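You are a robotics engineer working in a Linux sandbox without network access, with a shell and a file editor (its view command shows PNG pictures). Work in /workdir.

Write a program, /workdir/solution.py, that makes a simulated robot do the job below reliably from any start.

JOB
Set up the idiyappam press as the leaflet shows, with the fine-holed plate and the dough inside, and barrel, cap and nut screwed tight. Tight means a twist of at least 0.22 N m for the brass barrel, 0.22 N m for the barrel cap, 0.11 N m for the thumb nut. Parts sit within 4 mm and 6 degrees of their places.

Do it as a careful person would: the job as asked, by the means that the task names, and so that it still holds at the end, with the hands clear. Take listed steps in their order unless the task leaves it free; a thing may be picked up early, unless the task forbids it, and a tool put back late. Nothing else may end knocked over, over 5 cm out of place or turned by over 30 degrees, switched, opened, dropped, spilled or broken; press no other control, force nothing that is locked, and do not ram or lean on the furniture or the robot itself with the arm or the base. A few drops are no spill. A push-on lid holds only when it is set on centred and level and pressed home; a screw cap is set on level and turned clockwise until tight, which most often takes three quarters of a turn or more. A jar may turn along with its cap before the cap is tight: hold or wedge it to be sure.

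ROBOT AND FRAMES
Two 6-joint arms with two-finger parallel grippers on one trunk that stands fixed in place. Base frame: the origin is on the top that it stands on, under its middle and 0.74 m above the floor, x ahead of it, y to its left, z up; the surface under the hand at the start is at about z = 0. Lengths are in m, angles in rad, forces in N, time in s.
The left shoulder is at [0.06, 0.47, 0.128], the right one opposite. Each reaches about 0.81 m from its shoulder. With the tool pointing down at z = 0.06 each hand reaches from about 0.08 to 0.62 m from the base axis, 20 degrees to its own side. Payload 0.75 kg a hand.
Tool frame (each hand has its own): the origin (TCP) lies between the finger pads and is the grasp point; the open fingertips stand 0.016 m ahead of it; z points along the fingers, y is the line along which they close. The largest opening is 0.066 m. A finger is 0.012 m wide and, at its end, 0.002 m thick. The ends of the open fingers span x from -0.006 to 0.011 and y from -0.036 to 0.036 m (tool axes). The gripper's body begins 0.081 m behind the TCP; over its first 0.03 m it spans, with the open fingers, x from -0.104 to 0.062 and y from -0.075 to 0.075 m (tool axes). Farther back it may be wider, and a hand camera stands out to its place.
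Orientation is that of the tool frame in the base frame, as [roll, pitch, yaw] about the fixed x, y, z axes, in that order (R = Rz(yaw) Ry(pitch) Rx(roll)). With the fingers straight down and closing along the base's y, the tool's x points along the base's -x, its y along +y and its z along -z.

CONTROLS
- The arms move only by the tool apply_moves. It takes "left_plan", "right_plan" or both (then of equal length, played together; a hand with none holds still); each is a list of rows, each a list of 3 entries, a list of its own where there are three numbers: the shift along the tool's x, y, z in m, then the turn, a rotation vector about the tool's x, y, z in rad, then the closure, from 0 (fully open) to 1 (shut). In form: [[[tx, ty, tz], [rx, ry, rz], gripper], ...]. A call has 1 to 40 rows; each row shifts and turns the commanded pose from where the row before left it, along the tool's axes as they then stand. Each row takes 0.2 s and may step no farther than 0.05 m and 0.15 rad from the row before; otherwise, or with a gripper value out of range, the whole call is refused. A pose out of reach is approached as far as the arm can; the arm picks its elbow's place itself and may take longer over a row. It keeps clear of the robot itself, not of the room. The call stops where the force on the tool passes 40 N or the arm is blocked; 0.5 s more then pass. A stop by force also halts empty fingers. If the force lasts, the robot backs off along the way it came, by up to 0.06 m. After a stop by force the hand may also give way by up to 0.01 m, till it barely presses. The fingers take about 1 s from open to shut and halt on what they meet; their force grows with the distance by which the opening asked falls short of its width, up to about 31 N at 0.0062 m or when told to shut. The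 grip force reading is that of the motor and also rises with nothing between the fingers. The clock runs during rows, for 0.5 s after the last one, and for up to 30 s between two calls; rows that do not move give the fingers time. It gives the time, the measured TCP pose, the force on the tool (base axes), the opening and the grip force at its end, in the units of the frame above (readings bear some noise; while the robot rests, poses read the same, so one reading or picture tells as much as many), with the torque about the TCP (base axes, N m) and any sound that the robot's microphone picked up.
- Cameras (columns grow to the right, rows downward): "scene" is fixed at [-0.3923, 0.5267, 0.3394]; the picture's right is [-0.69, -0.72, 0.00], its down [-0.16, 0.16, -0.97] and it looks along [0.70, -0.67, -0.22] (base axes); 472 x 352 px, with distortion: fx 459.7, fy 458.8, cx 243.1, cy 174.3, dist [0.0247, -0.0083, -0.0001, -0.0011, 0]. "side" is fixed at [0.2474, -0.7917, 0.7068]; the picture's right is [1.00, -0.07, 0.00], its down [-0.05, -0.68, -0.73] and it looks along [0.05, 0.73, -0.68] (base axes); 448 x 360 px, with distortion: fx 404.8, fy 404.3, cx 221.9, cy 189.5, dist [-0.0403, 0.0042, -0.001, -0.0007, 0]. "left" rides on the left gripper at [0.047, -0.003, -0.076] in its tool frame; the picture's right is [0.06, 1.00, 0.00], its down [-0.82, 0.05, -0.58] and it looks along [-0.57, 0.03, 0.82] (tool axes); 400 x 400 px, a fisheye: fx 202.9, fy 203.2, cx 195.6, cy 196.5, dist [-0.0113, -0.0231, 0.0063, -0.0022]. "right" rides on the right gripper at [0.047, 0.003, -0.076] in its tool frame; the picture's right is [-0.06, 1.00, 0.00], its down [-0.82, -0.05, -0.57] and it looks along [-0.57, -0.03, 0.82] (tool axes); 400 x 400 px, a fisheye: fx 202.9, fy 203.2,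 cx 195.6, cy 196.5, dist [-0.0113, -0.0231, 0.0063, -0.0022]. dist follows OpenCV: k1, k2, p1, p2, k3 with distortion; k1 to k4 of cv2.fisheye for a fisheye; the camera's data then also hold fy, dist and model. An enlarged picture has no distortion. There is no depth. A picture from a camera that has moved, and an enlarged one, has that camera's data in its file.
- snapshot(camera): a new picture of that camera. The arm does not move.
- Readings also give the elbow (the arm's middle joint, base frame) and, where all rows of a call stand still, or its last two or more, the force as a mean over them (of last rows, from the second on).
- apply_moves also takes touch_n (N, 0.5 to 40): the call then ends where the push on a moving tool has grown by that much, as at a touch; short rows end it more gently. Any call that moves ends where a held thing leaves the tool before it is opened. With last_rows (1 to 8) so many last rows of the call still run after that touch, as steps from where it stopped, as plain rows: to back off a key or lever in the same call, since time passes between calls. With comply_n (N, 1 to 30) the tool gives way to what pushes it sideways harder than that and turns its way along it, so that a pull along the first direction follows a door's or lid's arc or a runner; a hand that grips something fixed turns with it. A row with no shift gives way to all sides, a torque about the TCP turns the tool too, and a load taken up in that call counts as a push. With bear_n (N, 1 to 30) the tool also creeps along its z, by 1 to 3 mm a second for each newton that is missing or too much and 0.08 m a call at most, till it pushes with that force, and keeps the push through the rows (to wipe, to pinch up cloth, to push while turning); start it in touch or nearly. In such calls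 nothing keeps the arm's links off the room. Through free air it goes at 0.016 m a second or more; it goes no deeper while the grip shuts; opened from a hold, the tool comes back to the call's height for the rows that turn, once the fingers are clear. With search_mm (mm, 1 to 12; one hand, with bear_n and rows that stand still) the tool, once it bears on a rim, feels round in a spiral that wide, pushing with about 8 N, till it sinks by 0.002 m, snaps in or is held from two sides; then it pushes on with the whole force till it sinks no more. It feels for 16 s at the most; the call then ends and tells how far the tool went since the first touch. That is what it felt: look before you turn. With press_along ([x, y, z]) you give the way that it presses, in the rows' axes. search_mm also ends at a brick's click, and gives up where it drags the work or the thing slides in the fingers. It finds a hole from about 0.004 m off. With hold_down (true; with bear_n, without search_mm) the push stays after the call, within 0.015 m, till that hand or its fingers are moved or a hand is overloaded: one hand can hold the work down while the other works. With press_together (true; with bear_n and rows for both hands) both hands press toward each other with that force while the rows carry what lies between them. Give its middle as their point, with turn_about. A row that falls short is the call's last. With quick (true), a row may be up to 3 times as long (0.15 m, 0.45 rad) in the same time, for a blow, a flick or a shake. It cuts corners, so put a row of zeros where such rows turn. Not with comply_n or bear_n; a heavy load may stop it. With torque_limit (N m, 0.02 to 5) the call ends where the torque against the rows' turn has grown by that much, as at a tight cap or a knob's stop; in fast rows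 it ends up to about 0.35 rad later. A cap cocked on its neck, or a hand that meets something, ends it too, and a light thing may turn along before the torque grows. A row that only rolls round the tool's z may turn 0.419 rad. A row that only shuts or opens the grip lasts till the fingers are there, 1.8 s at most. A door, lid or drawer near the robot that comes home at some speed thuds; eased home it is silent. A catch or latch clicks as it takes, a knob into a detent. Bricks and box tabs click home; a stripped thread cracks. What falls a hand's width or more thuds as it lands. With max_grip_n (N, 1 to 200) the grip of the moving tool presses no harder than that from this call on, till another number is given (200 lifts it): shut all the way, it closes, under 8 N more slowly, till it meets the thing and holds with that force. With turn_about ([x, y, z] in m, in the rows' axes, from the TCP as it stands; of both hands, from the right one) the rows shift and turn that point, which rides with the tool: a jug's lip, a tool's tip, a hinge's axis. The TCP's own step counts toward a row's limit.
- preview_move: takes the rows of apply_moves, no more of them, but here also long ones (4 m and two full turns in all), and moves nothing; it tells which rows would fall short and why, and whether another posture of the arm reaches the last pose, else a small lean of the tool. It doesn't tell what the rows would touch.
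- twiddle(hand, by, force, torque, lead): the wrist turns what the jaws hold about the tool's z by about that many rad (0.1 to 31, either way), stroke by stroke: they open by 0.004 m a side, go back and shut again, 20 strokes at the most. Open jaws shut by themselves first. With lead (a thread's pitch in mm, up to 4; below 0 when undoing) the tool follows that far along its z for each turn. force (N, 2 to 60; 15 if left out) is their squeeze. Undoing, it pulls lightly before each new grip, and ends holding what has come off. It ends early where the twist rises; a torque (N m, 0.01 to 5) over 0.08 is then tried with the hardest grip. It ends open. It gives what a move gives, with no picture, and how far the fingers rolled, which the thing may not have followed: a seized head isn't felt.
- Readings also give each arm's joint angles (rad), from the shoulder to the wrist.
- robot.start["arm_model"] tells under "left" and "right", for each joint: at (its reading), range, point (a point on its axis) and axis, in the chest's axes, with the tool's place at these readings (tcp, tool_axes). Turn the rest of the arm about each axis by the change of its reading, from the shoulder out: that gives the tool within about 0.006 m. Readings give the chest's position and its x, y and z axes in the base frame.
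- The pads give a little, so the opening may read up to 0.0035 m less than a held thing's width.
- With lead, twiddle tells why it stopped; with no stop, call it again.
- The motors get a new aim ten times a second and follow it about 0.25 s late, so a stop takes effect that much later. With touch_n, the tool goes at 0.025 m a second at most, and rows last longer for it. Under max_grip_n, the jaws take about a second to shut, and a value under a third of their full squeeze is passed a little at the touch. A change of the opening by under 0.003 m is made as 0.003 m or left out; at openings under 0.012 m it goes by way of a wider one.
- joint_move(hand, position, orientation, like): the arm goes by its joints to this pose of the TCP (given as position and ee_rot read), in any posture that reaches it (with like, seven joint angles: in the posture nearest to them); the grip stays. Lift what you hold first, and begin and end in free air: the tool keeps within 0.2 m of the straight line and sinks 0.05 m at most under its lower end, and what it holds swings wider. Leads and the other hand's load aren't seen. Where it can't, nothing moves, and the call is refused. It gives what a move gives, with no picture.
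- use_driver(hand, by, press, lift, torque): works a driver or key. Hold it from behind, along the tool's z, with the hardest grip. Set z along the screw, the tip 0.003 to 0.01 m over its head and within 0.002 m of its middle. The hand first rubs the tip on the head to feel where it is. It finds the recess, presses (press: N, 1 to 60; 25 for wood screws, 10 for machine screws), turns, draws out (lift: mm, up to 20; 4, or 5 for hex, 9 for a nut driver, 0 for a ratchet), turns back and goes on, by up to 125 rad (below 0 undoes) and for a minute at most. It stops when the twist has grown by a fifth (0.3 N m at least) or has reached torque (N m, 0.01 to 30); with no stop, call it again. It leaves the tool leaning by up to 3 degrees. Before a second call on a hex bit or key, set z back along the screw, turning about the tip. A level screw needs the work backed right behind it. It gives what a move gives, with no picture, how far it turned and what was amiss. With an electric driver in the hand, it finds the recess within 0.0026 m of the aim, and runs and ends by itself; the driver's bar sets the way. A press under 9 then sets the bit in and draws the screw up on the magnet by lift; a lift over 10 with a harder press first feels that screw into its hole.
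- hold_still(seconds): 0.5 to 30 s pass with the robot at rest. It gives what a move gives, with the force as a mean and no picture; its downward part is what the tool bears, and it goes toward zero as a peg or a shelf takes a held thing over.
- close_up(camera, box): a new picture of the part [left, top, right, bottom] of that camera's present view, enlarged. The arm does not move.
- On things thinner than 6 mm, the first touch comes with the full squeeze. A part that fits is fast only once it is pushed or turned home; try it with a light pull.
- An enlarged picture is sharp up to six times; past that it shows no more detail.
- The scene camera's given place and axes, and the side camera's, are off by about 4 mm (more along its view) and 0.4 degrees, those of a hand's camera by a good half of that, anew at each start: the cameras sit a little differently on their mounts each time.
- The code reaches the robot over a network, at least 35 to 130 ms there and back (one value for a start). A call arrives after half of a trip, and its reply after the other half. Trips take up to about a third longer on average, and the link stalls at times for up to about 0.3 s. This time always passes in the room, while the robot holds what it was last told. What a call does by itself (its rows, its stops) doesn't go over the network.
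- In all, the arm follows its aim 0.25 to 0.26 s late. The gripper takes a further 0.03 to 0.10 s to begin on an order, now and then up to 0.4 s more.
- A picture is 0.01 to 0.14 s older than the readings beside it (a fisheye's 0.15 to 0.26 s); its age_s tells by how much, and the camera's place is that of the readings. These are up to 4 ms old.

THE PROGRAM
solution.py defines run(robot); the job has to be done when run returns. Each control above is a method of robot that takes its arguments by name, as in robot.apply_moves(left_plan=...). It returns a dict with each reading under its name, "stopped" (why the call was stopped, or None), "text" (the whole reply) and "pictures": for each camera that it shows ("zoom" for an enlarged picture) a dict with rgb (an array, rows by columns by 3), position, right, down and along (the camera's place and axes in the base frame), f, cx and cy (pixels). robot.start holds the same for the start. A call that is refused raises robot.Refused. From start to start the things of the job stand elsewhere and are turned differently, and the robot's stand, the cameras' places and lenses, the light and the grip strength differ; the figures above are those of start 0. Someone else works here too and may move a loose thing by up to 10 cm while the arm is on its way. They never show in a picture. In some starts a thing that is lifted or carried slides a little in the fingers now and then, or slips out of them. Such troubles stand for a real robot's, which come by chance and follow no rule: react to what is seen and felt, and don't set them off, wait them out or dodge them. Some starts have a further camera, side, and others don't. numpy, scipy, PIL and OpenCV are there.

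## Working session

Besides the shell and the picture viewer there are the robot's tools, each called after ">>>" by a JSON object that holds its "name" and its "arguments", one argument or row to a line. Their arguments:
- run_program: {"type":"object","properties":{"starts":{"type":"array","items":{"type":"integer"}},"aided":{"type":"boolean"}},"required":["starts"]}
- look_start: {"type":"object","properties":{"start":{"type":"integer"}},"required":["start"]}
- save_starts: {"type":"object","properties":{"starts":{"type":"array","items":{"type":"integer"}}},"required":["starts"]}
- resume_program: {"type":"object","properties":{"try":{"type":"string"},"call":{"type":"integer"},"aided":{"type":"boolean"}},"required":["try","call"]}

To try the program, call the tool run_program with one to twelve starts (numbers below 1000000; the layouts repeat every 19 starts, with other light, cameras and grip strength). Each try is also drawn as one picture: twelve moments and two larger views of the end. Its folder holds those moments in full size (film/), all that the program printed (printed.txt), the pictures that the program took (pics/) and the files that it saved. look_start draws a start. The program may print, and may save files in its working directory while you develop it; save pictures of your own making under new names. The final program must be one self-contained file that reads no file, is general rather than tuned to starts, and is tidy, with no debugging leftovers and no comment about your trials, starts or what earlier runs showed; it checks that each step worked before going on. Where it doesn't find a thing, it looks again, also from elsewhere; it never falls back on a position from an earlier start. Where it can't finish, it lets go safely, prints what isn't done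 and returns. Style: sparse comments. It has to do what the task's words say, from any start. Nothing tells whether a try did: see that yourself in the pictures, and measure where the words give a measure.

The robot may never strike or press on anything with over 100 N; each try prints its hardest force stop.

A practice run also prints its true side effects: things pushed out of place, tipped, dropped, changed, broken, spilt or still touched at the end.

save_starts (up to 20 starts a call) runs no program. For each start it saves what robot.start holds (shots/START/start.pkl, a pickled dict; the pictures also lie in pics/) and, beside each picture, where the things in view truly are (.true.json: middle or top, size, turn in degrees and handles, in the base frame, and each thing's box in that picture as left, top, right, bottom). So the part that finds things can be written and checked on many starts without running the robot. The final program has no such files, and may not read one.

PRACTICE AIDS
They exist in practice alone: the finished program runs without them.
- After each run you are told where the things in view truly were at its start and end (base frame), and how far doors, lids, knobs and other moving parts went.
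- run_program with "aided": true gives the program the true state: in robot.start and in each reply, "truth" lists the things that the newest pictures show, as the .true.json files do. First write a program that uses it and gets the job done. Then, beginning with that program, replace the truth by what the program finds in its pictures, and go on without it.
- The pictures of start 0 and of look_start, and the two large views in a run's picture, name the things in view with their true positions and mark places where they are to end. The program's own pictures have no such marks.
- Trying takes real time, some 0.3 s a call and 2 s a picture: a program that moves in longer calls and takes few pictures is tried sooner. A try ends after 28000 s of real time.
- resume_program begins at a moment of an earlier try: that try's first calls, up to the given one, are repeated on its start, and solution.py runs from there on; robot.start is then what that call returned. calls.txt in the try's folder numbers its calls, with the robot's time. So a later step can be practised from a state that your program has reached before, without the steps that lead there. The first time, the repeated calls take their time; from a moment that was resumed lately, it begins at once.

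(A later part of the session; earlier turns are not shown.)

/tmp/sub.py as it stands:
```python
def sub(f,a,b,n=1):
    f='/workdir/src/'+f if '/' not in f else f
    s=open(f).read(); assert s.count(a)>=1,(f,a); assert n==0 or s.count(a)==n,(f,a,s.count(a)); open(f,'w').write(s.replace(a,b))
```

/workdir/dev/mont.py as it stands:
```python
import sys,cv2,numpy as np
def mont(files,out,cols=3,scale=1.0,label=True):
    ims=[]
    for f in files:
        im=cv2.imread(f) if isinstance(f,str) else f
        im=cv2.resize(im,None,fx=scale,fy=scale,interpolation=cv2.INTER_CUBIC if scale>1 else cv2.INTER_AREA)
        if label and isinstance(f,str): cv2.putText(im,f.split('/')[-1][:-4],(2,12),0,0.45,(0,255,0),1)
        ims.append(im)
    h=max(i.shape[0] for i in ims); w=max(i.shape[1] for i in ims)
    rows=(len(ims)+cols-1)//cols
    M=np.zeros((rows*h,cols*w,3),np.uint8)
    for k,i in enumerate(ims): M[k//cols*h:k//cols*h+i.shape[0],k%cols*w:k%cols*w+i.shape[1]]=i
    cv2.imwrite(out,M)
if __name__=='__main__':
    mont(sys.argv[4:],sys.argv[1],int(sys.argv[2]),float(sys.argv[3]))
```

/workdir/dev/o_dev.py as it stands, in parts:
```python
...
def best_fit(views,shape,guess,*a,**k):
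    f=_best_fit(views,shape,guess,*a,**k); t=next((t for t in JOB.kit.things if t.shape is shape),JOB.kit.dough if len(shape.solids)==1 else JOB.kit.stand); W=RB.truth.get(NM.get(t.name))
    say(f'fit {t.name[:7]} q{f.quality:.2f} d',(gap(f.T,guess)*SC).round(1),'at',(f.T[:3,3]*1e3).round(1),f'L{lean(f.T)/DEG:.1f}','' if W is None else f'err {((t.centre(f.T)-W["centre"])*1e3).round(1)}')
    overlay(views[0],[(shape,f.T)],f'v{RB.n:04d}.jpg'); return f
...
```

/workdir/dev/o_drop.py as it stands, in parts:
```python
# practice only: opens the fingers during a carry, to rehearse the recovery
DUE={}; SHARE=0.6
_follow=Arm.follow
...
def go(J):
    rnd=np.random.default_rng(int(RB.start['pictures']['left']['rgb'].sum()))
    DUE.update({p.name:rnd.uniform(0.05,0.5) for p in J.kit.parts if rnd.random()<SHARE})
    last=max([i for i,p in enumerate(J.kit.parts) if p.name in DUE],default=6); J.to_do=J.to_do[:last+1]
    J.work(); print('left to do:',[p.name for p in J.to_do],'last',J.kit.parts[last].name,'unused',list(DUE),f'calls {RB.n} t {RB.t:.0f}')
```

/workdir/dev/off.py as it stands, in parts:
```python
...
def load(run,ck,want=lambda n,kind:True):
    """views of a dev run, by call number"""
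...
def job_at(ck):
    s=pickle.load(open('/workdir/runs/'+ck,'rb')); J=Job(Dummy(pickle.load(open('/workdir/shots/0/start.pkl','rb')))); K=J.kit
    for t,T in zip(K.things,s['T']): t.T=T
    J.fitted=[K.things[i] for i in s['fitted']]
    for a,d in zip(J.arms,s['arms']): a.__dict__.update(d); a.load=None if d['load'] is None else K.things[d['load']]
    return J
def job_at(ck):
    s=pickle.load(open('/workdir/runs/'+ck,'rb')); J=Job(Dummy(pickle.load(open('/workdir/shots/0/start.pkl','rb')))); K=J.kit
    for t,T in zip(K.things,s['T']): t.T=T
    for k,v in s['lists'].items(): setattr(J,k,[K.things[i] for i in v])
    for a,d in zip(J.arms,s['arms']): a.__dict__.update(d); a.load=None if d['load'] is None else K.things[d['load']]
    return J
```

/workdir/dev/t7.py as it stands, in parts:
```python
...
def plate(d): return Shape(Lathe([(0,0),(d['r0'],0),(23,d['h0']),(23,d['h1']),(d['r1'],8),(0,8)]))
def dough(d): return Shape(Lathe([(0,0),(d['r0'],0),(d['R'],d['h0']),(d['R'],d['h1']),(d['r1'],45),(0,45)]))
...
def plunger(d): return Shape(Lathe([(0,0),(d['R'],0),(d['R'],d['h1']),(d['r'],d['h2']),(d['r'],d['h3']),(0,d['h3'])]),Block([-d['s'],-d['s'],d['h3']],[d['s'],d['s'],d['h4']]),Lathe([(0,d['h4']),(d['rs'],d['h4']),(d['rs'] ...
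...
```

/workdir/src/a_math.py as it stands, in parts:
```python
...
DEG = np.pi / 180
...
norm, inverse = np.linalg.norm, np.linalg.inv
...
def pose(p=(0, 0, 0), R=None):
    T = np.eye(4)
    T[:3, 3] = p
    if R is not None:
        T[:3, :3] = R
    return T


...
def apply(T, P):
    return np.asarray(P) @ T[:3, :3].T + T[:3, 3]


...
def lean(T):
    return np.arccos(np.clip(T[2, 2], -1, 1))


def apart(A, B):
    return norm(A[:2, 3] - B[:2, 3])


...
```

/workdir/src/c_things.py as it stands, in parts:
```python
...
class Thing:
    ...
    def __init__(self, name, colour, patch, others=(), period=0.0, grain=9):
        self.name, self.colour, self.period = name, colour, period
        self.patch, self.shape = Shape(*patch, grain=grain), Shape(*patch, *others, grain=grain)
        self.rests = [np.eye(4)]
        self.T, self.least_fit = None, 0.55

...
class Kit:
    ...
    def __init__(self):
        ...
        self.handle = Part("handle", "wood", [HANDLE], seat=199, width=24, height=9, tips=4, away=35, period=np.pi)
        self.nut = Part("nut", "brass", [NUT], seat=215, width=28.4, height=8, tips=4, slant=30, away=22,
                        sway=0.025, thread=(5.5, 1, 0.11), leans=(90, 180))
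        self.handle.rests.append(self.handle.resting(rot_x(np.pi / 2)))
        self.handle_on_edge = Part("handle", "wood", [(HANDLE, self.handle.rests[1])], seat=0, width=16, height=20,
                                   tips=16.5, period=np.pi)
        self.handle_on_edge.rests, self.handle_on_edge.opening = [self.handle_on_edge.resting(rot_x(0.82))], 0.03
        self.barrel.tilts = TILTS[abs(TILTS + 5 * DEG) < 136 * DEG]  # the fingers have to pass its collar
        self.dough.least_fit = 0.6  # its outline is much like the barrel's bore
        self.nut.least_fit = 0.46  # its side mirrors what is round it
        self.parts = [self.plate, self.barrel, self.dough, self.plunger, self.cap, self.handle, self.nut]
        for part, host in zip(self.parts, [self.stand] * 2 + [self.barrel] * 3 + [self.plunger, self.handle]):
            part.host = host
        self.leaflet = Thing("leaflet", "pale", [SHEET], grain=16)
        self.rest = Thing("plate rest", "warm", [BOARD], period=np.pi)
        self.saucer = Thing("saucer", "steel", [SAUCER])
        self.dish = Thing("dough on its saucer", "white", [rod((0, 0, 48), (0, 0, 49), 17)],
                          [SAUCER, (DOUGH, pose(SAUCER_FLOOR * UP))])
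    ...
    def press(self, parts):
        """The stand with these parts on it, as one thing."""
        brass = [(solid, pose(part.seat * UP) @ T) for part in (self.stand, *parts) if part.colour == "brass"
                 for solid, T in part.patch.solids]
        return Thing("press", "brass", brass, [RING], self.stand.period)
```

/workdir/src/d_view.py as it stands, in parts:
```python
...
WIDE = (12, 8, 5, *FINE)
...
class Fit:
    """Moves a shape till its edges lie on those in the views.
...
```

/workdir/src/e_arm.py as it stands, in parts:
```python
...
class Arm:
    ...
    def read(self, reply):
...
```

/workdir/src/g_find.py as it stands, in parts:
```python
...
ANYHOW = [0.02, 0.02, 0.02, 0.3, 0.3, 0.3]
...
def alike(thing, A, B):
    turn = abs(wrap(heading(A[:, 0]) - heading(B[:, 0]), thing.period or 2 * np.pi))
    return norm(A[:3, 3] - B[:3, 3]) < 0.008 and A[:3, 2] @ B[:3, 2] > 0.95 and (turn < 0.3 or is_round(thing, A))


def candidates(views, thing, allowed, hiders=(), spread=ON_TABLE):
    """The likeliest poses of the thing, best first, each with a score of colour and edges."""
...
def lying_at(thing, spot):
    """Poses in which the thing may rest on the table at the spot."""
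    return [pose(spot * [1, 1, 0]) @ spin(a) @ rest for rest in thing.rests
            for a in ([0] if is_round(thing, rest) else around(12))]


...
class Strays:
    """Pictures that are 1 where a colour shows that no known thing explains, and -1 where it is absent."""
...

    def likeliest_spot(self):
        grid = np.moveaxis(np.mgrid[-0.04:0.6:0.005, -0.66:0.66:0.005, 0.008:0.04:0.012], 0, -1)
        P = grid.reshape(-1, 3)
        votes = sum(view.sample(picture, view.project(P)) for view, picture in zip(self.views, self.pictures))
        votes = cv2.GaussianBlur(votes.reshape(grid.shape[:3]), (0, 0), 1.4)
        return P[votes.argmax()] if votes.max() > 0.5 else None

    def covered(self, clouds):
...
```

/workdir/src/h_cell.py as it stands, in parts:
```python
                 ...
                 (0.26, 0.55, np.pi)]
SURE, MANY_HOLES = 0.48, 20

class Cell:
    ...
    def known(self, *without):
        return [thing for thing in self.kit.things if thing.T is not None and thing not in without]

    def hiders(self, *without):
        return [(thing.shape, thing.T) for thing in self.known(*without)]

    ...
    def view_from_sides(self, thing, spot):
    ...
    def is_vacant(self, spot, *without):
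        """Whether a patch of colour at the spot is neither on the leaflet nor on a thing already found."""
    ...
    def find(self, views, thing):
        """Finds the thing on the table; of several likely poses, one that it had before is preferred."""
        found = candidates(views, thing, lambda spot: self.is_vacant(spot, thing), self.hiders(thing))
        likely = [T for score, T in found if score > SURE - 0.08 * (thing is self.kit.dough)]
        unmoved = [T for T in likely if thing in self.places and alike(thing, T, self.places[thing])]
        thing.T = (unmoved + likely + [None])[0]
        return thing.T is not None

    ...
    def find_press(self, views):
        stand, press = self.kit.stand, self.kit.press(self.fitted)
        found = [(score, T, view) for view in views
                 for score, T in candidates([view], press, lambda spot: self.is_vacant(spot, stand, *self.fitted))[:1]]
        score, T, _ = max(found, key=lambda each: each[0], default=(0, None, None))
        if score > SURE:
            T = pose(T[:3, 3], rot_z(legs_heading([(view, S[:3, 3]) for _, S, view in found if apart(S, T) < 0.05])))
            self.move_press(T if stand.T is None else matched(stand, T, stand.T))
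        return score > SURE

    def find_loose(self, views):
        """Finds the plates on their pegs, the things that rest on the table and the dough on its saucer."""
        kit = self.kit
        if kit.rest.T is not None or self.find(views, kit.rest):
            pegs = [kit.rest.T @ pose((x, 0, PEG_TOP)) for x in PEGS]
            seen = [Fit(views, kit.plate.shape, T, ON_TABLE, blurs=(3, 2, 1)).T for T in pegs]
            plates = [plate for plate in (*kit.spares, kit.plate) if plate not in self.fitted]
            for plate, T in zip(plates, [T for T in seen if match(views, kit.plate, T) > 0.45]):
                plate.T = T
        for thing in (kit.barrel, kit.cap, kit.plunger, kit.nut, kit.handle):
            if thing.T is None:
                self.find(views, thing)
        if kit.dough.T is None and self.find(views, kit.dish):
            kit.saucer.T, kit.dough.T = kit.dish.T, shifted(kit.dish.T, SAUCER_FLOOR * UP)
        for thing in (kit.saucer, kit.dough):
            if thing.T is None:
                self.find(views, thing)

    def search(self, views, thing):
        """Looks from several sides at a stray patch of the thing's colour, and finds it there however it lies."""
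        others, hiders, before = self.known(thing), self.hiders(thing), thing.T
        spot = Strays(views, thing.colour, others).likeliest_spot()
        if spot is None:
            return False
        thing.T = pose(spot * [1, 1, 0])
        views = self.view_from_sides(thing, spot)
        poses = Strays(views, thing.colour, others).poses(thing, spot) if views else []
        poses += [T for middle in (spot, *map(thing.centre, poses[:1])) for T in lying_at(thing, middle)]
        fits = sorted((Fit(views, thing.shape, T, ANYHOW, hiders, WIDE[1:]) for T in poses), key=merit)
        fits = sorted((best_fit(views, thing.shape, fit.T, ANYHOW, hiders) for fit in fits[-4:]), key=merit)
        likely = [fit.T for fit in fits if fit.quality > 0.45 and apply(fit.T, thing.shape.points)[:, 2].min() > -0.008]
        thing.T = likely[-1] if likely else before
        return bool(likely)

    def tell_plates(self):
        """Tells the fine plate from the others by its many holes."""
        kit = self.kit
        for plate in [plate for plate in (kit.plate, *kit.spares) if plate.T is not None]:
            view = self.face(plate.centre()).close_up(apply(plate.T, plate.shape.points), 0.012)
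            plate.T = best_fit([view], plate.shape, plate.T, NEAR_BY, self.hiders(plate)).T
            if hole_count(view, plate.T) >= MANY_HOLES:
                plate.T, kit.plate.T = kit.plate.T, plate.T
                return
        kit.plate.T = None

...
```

>>> {"name": "resume_program", "arguments": {
  "try": "090_start29",
  "call": 149,
  "aided": true
}}

```text
start 29: the program ran to its end; ended at 1797 s after 499 calls; force stops 0; side effects: none; picture: runs/092_start29/film.png
truly, at the start (base frame, m): press stand middle [0.229, -0.106, 0.036], turned -178.0 degrees; fine-holed plate middle [0.279, 0.178, 0.026], turned -90.0 degrees; dough roll middle [0.059, 0.225, 0.027], turned -61.0 degrees; brass plunger middle [0.035, -0.298, 0.053], turned 178.0 degrees; cross handle middle [0.217, -0.359, 0.008], turned -175.0 degrees; brass barrel middle [0.11, 0.077, 0.029], turned -167.0 degrees; barrel cap middle [0.074, -0.127, 0.012], turned 30.0 degrees; thumb nut middle [0.261, -0.271, 0.01], turned 148.0 degrees; steel canister middle [0.54, 0.52, 0.068], turned -76.0 degrees; star plate middle [0.279, 0.258, 0.026], turned -90.0 degrees; plate rest middle [0.279, 0.178, 0.011], turned -90.0 degrees
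truly, at the end (base frame, m): press stand middle [0.182, -0.176, 0.036], turned -177.0 degrees; fine-holed plate middle [0.289, -0.085, 0.004], turned -93.0 degrees; dough roll middle [0.059, 0.225, 0.027], turned -61.0 degrees; brass plunger middle [0.035, -0.298, 0.053], turned 178.0 degrees; cross handle middle [0.217, -0.359, 0.008], turned -175.0 degrees; brass barrel middle [0.11, 0.077, 0.029], turned -167.0 degrees; barrel cap middle [0.074, -0.127, 0.012], turned 30.0 degrees; thumb nut middle [0.261, -0.271, 0.01], turned 148.0 degrees; steel canister middle [0.54, 0.52, 0.068], turned -76.0 degrees; star plate middle [0.279, 0.257, 0.026], turned -90.0 degrees; plate rest middle [0.279, 0.177, 0.011], turned -90.0 degrees; steel saucer middle [0.059, 0.225, 0.006], turned -61.0 degrees
Trouble: the fine-holed plate is not to be seen.
Trouble: the fine-holed plate is not to be seen.
Trouble: the fine-holed plate is not to be seen.
Trouble: the fine-holed plate is not to be seen.
Trouble: the fine-holed plate is not to be seen.
Trouble: the fine-holed plate is not to be seen.
Trouble: the fine-holed plate is not to be seen.
Trouble: the fine-holed plate is not to be seen.
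[<<run_path>.Part object at 0x7f16e6321d10>]
```

```bash
cd /workdir; cut -c1-330 runs/092_start29/log.txt | grep -v find_press | head -32
```

```text
 149  342  == recover: ck_149
 149  342  recover fine-ho
 149  342   free_hands
 150  343    set_aside right
 150  343     put_down right [320  0  0]L0 [-4 -1 20]L180
 152  351      !! right joints allow a turn about the tool's z of: [5.585, -0.524] | heard: thud
 153  351      fit fine-ho q0.16 d [-1.7 -1.  -0.5  0.4 -0.8  0. ] at [318.6   0.7  42.2] L1.3 err [29.6 85.7 42.2]
 157  357      fit fine-ho q0.16 d [ 0.9 -1.7  0.1  0.   0.   0. ] at [320.9  -1.7   0.1] L0.0 err [31.9 83.3  0.1]
 158  358   take_stock fine-ho
 201  483    search (.,.,.,.) fine-ho
 210  517     spot [ 0.05 -0.3   0.01] views 4
 210  517     == viewed from 201: ck_210
 210  517     fit fine-ho q0.41 d [-6.2  2.1 -6.6 -4.4  4.   0.3] at [  30.8 -297.4   -7.4] L7.3 err [-257.7 -212.2   -7.4]
 210  517     fit fine-ho q0.42 d [-6.2  0.6 -6.7  7.1  2.7 -0.7] at [  31.3 -297.9   -7. ] L6.2 err [-257.3 -213.    -7. ]
 210  517     fit fine-ho q0.43 d [-12.4   4.4 -14.   -0.3   6.2  -0. ] at [  21.6 -295.4  -15.3] L1.1 err [-267.5 -210.4  -15.3]
 210  517     fit fine-ho q0.40 d [-0.3 -0.6 -1.3  1.7  5.2 -0.6] at [  37.6 -298.4    0.1] L6.2 err [-251.2 -213.     0.1]
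 210  517    -> search False fine-ho NONE None true [0.289, -0.085, 0.004] yaw -93.0 tilt 0
 213  535    fit spare p q0.72 d [-0.   0.4  0.4  0.1 -0.1  0.1] at [279.4  97.8  22.4] L0.2 
 213  535    hole_count . [279 98 22]L0
 213  535    -> hole_count 0 
 215  538    fit spare p q0.83 d [ 0.3  0.1  0.4 -0.   0.   0. ] at [280.2 257.5  22.4] L0.0 
 215  538    hole_count . [280 257 22]L0
 215  538    -> hole_count 1 
 215  538   -> take_stock  stand [3 0 1] fine-ho NONE barrel [ 1 -1  0] dough [ 1 -1  0] plunger [255 213  -1] cap [ 1 -1  0] handle [1 0 0] nut [ 3  0 -1] leaflet [ 1  1 -1] plate r [ 2  1 -5] saucer [ 1 -1 -1] spare p [279  98  26] spare p [280 257  26]
 215  538   find_on_press fine-ho
 217  544    look_round right fine-ho ([0 0 0]L0,[0 0 8]L0,[ 0 0 16]L0,[5 0 3]L13) 0.0800
 218  544     hole_count . [ 186 -179  73]L1
 218  544     -> hole_count 5 
 218  544    -> look_round False 
 218  544  == mount fine-holed plate: ck_218
 218  544  mount fine-ho
 218  544   x the fine-holed plate is not to be seen
```

```bash
cd /workdir; cat > /tmp/t12.py <<'EOF'
exec(open('/workdir/dev/off.py').read())
run='092_start29'; ck=210
for hi in (177,201):
    V,K,A,log=load(run,f'{run}/ck_{ck}.pkl',lambda c,k:k=='snapshot' and 157<c<=hi); V=list(V.values())
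    J=job_at(f'{run}/ck_{ck}.pkl'); K=J.kit; K.plate.T=K.plunger.T=None
    for h in (K.plunger,K.plate):
        for s,T in candidates(V,h,lambda spot:J.is_vacant(spot,h),J.hiders(h)): print(len(V),h.name,round(s,2),(T[:3,3]*1e3).round(),round(lean(T)/DEG))
print(job_at('092_start29/ck_149.pkl').kit.plunger.T[:3,3])
EOF
python3 /tmp/t12.py
```

```text
8 plunger 0.61 [  37. -299.    0.] 0
8 plunger 0.6 [290. -85.  -0.] 0
8 plunger 0.6 [290. -85.  -0.] 0
8 plunger 0.6 [290. -85.  -0.] 0
8 plunger 0.59 [290. -85.  -0.] 0
8 fine-holed plate 0.85 [290. -85.  -0.] 0
8 fine-holed plate 0.56 [  35. -299.    0.] 0
8 fine-holed plate 0.41 [288. -70.  23.] 90
8 fine-holed plate 0.41 [289. -78.  23.] 90
8 fine-holed plate 0.36 [ 288. -102.   23.] 90
18 plunger 0.65 [290. -85.  -0.] 0
18 plunger 0.65 [290. -85.  -0.] 0
18 plunger 0.64 [290. -85.  -0.] 0
18 plunger 0.62 [291. -84.  -0.] 0
18 plunger 0.61 [  36. -299.    0.] 0
18 fine-holed plate 0.86 [290. -84.   0.] 0
18 fine-holed plate 0.51 [  33. -299.   -0.] 0
18 fine-holed plate 0.48 [289. -78.  23.] 90
18 fine-holed plate 0.47 [288. -71.  23.] 90
18 fine-holed plate 0.37 [289. -91.  23.] 90
[ 0.04 -0.3   0.  ]
```

```bash
cd /workdir; cat > /tmp/e8.py <<'EOF'
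exec(open('/tmp/sub.py').read())
sub('h_cell.py','''        likely = [T for score, T in found if score > SURE - 0.08 * (thing is self.kit.dough)]
        unmoved = [T for T in likely if thing in self.places and alike(thing, T, self.places[thing])]
''','''        likely, before = [T for score, T in found if score > thing.least_score], self.places.get(thing)
        unmoved = [T for T in likely if before is not None and apart(T, before) < 0.012 and T[:, 2] @ before[:, 2] > 0.9]
''')
sub('h_cell.py','''SURE, MANY_HOLES = 0.48, 20''','MANY_HOLES = 20')
sub('h_cell.py','if score > SURE:','if score > press.least_score:')
sub('h_cell.py','return score > SURE','return score > press.least_score')
sub('h_cell.py','''        for thing in (kit.barrel, kit.cap, kit.plunger, kit.nut, kit.handle):''','''        for thing in (kit.plate, kit.barrel, kit.cap, kit.plunger, kit.nut, kit.handle):''')
sub('c_things.py','self.T, self.least_fit = None, 0.55','self.T, self.least_score, self.least_fit = None, 0.48, 0.55')
sub('c_things.py','''        self.dough.least_fit = 0.6  # its outline is much like the barrel's bore
''','''        self.plate.least_score = 0.68  # from above it is much like the plunger's disc
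        self.dough.least_score, self.dough.least_fit = 0.4, 0.6  # its outline is much like the barrel's bore
''')
EOF
python3 /tmp/e8.py; grep -n SURE src/*.py; awk 'length>120{print FILENAME": "FNR}' src/*.py; sed -n '/def find(self/,/def move_press/p' src/h_cell.py
```

```text
src/h_cell.py: 139
    def find(self, views, thing):
        """Finds the thing on the table; of several likely poses, one that it had before is preferred."""
        found = candidates(views, thing, lambda spot: self.is_vacant(spot, thing), self.hiders(thing))
        likely, before = [T for score, T in found if score > thing.least_score], self.places.get(thing)
        unmoved = [T for T in likely if before is not None and apart(T, before) < 0.012 and T[:, 2] @ before[:, 2] > 0.9]
        thing.T = (unmoved + likely + [None])[0]
        return thing.T is not None

    def move_press(self, T):
```

```bash
cd /workdir; cat > /tmp/e9.py <<'EOF'
exec(open('/tmp/sub.py').read())
sub('h_cell.py','''        likely, before = [T for score, T in found if score > thing.least_score], self.places.get(thing)
        unmoved = [T for T in likely if before is not None and apart(T, before) < 0.012 and T[:, 2] @ before[:, 2] > 0.9]
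''','''        likely, was = [T for score, T in found if score > thing.least_score], self.places.get(thing)
        unmoved = [T for T in likely if was is not None and apart(T, was) < 0.012 and T[:, 2] @ was[:, 2] > 0.9]
''')
s=open('/workdir/src/h_cell.py').read(); a=s.index('    def search('); b=s.index('    def tell_plates')
s=s[:a]+'''    def search(self, views, thing):
        """Looks from several sides at stray patches of the thing's colour, to find it however it lies."""
        others, hiders, before = self.known(thing), self.hiders(thing), thing.T
        for spot in Strays(views, thing.colour, others).likeliest_spots(3):
            thing.T = pose(spot * [1, 1, 0])
            views = self.view_from_sides(thing, spot)
            poses = Strays(views, thing.colour, others).poses(thing, spot) if views else []
            poses += [T for middle in (spot, *map(thing.centre, poses[:1])) for T in lying_at(thing, middle)]
            fits = sorted((Fit(views, thing.shape, T, ANYHOW, hiders, WIDE[1:]) for T in poses), key=merit)
            for fit in sorted((best_fit(views, thing.shape, fit.T, ANYHOW, hiders) for fit in fits[-4:]), key=merit)[::-1]:
                if fit.quality > 0.45 and apply(fit.T, thing.shape.points)[:, 2].min() > -0.008:
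                    thing.T = fit.T
                    return True
        thing.T = before
        return False

'''+s[b:]
s=s.replace('''            for fit in sorted((best_fit(views, thing.shape, fit.T, ANYHOW, hiders) for fit in fits[-4:]), key=merit)[::-1]:
''','''            fits = [best_fit(views, thing.shape, fit.T, ANYHOW, hiders) for fit in fits[-4:]]
            for fit in sorted(fits, key=merit, reverse=True):
''')
open('/workdir/src/h_cell.py','w').write(s)
sub('g_find.py','def likeliest_spot(self):','def likeliest_spots(self, count):')
sub('g_find.py','''        votes = cv2.GaussianBlur(votes.reshape(grid.shape[:3]), (0, 0), 1.4)
        return P[votes.argmax()] if votes.max() > 0.5 else None
''','''        votes = cv2.GaussianBlur(votes.reshape(grid.shape[:3]), (0, 0), 1.4).ravel()
        for _ in range(count):
            if votes.max() > 0.5:
                spot = P[votes.argmax()]
                votes[norm(P - spot, axis=1) < 0.06] = 0
                yield spot
''')
EOF
python3 /tmp/e9.py; awk 'length>120{print FILENAME": "FNR}' src/*.py; sed -i 's/^DUE={}; SHARE=0.6/DUE={}; SHARE=0.75/; s/rnd.uniform(0.05,0.5)/rnd.uniform(0.05,0.42)/' dev/o_drop.py; python3 dev/build.py dev/o_dev.py dev/o_drop.py; cp -r src /tmp/src_bak12
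```

```text
2308 lines
```

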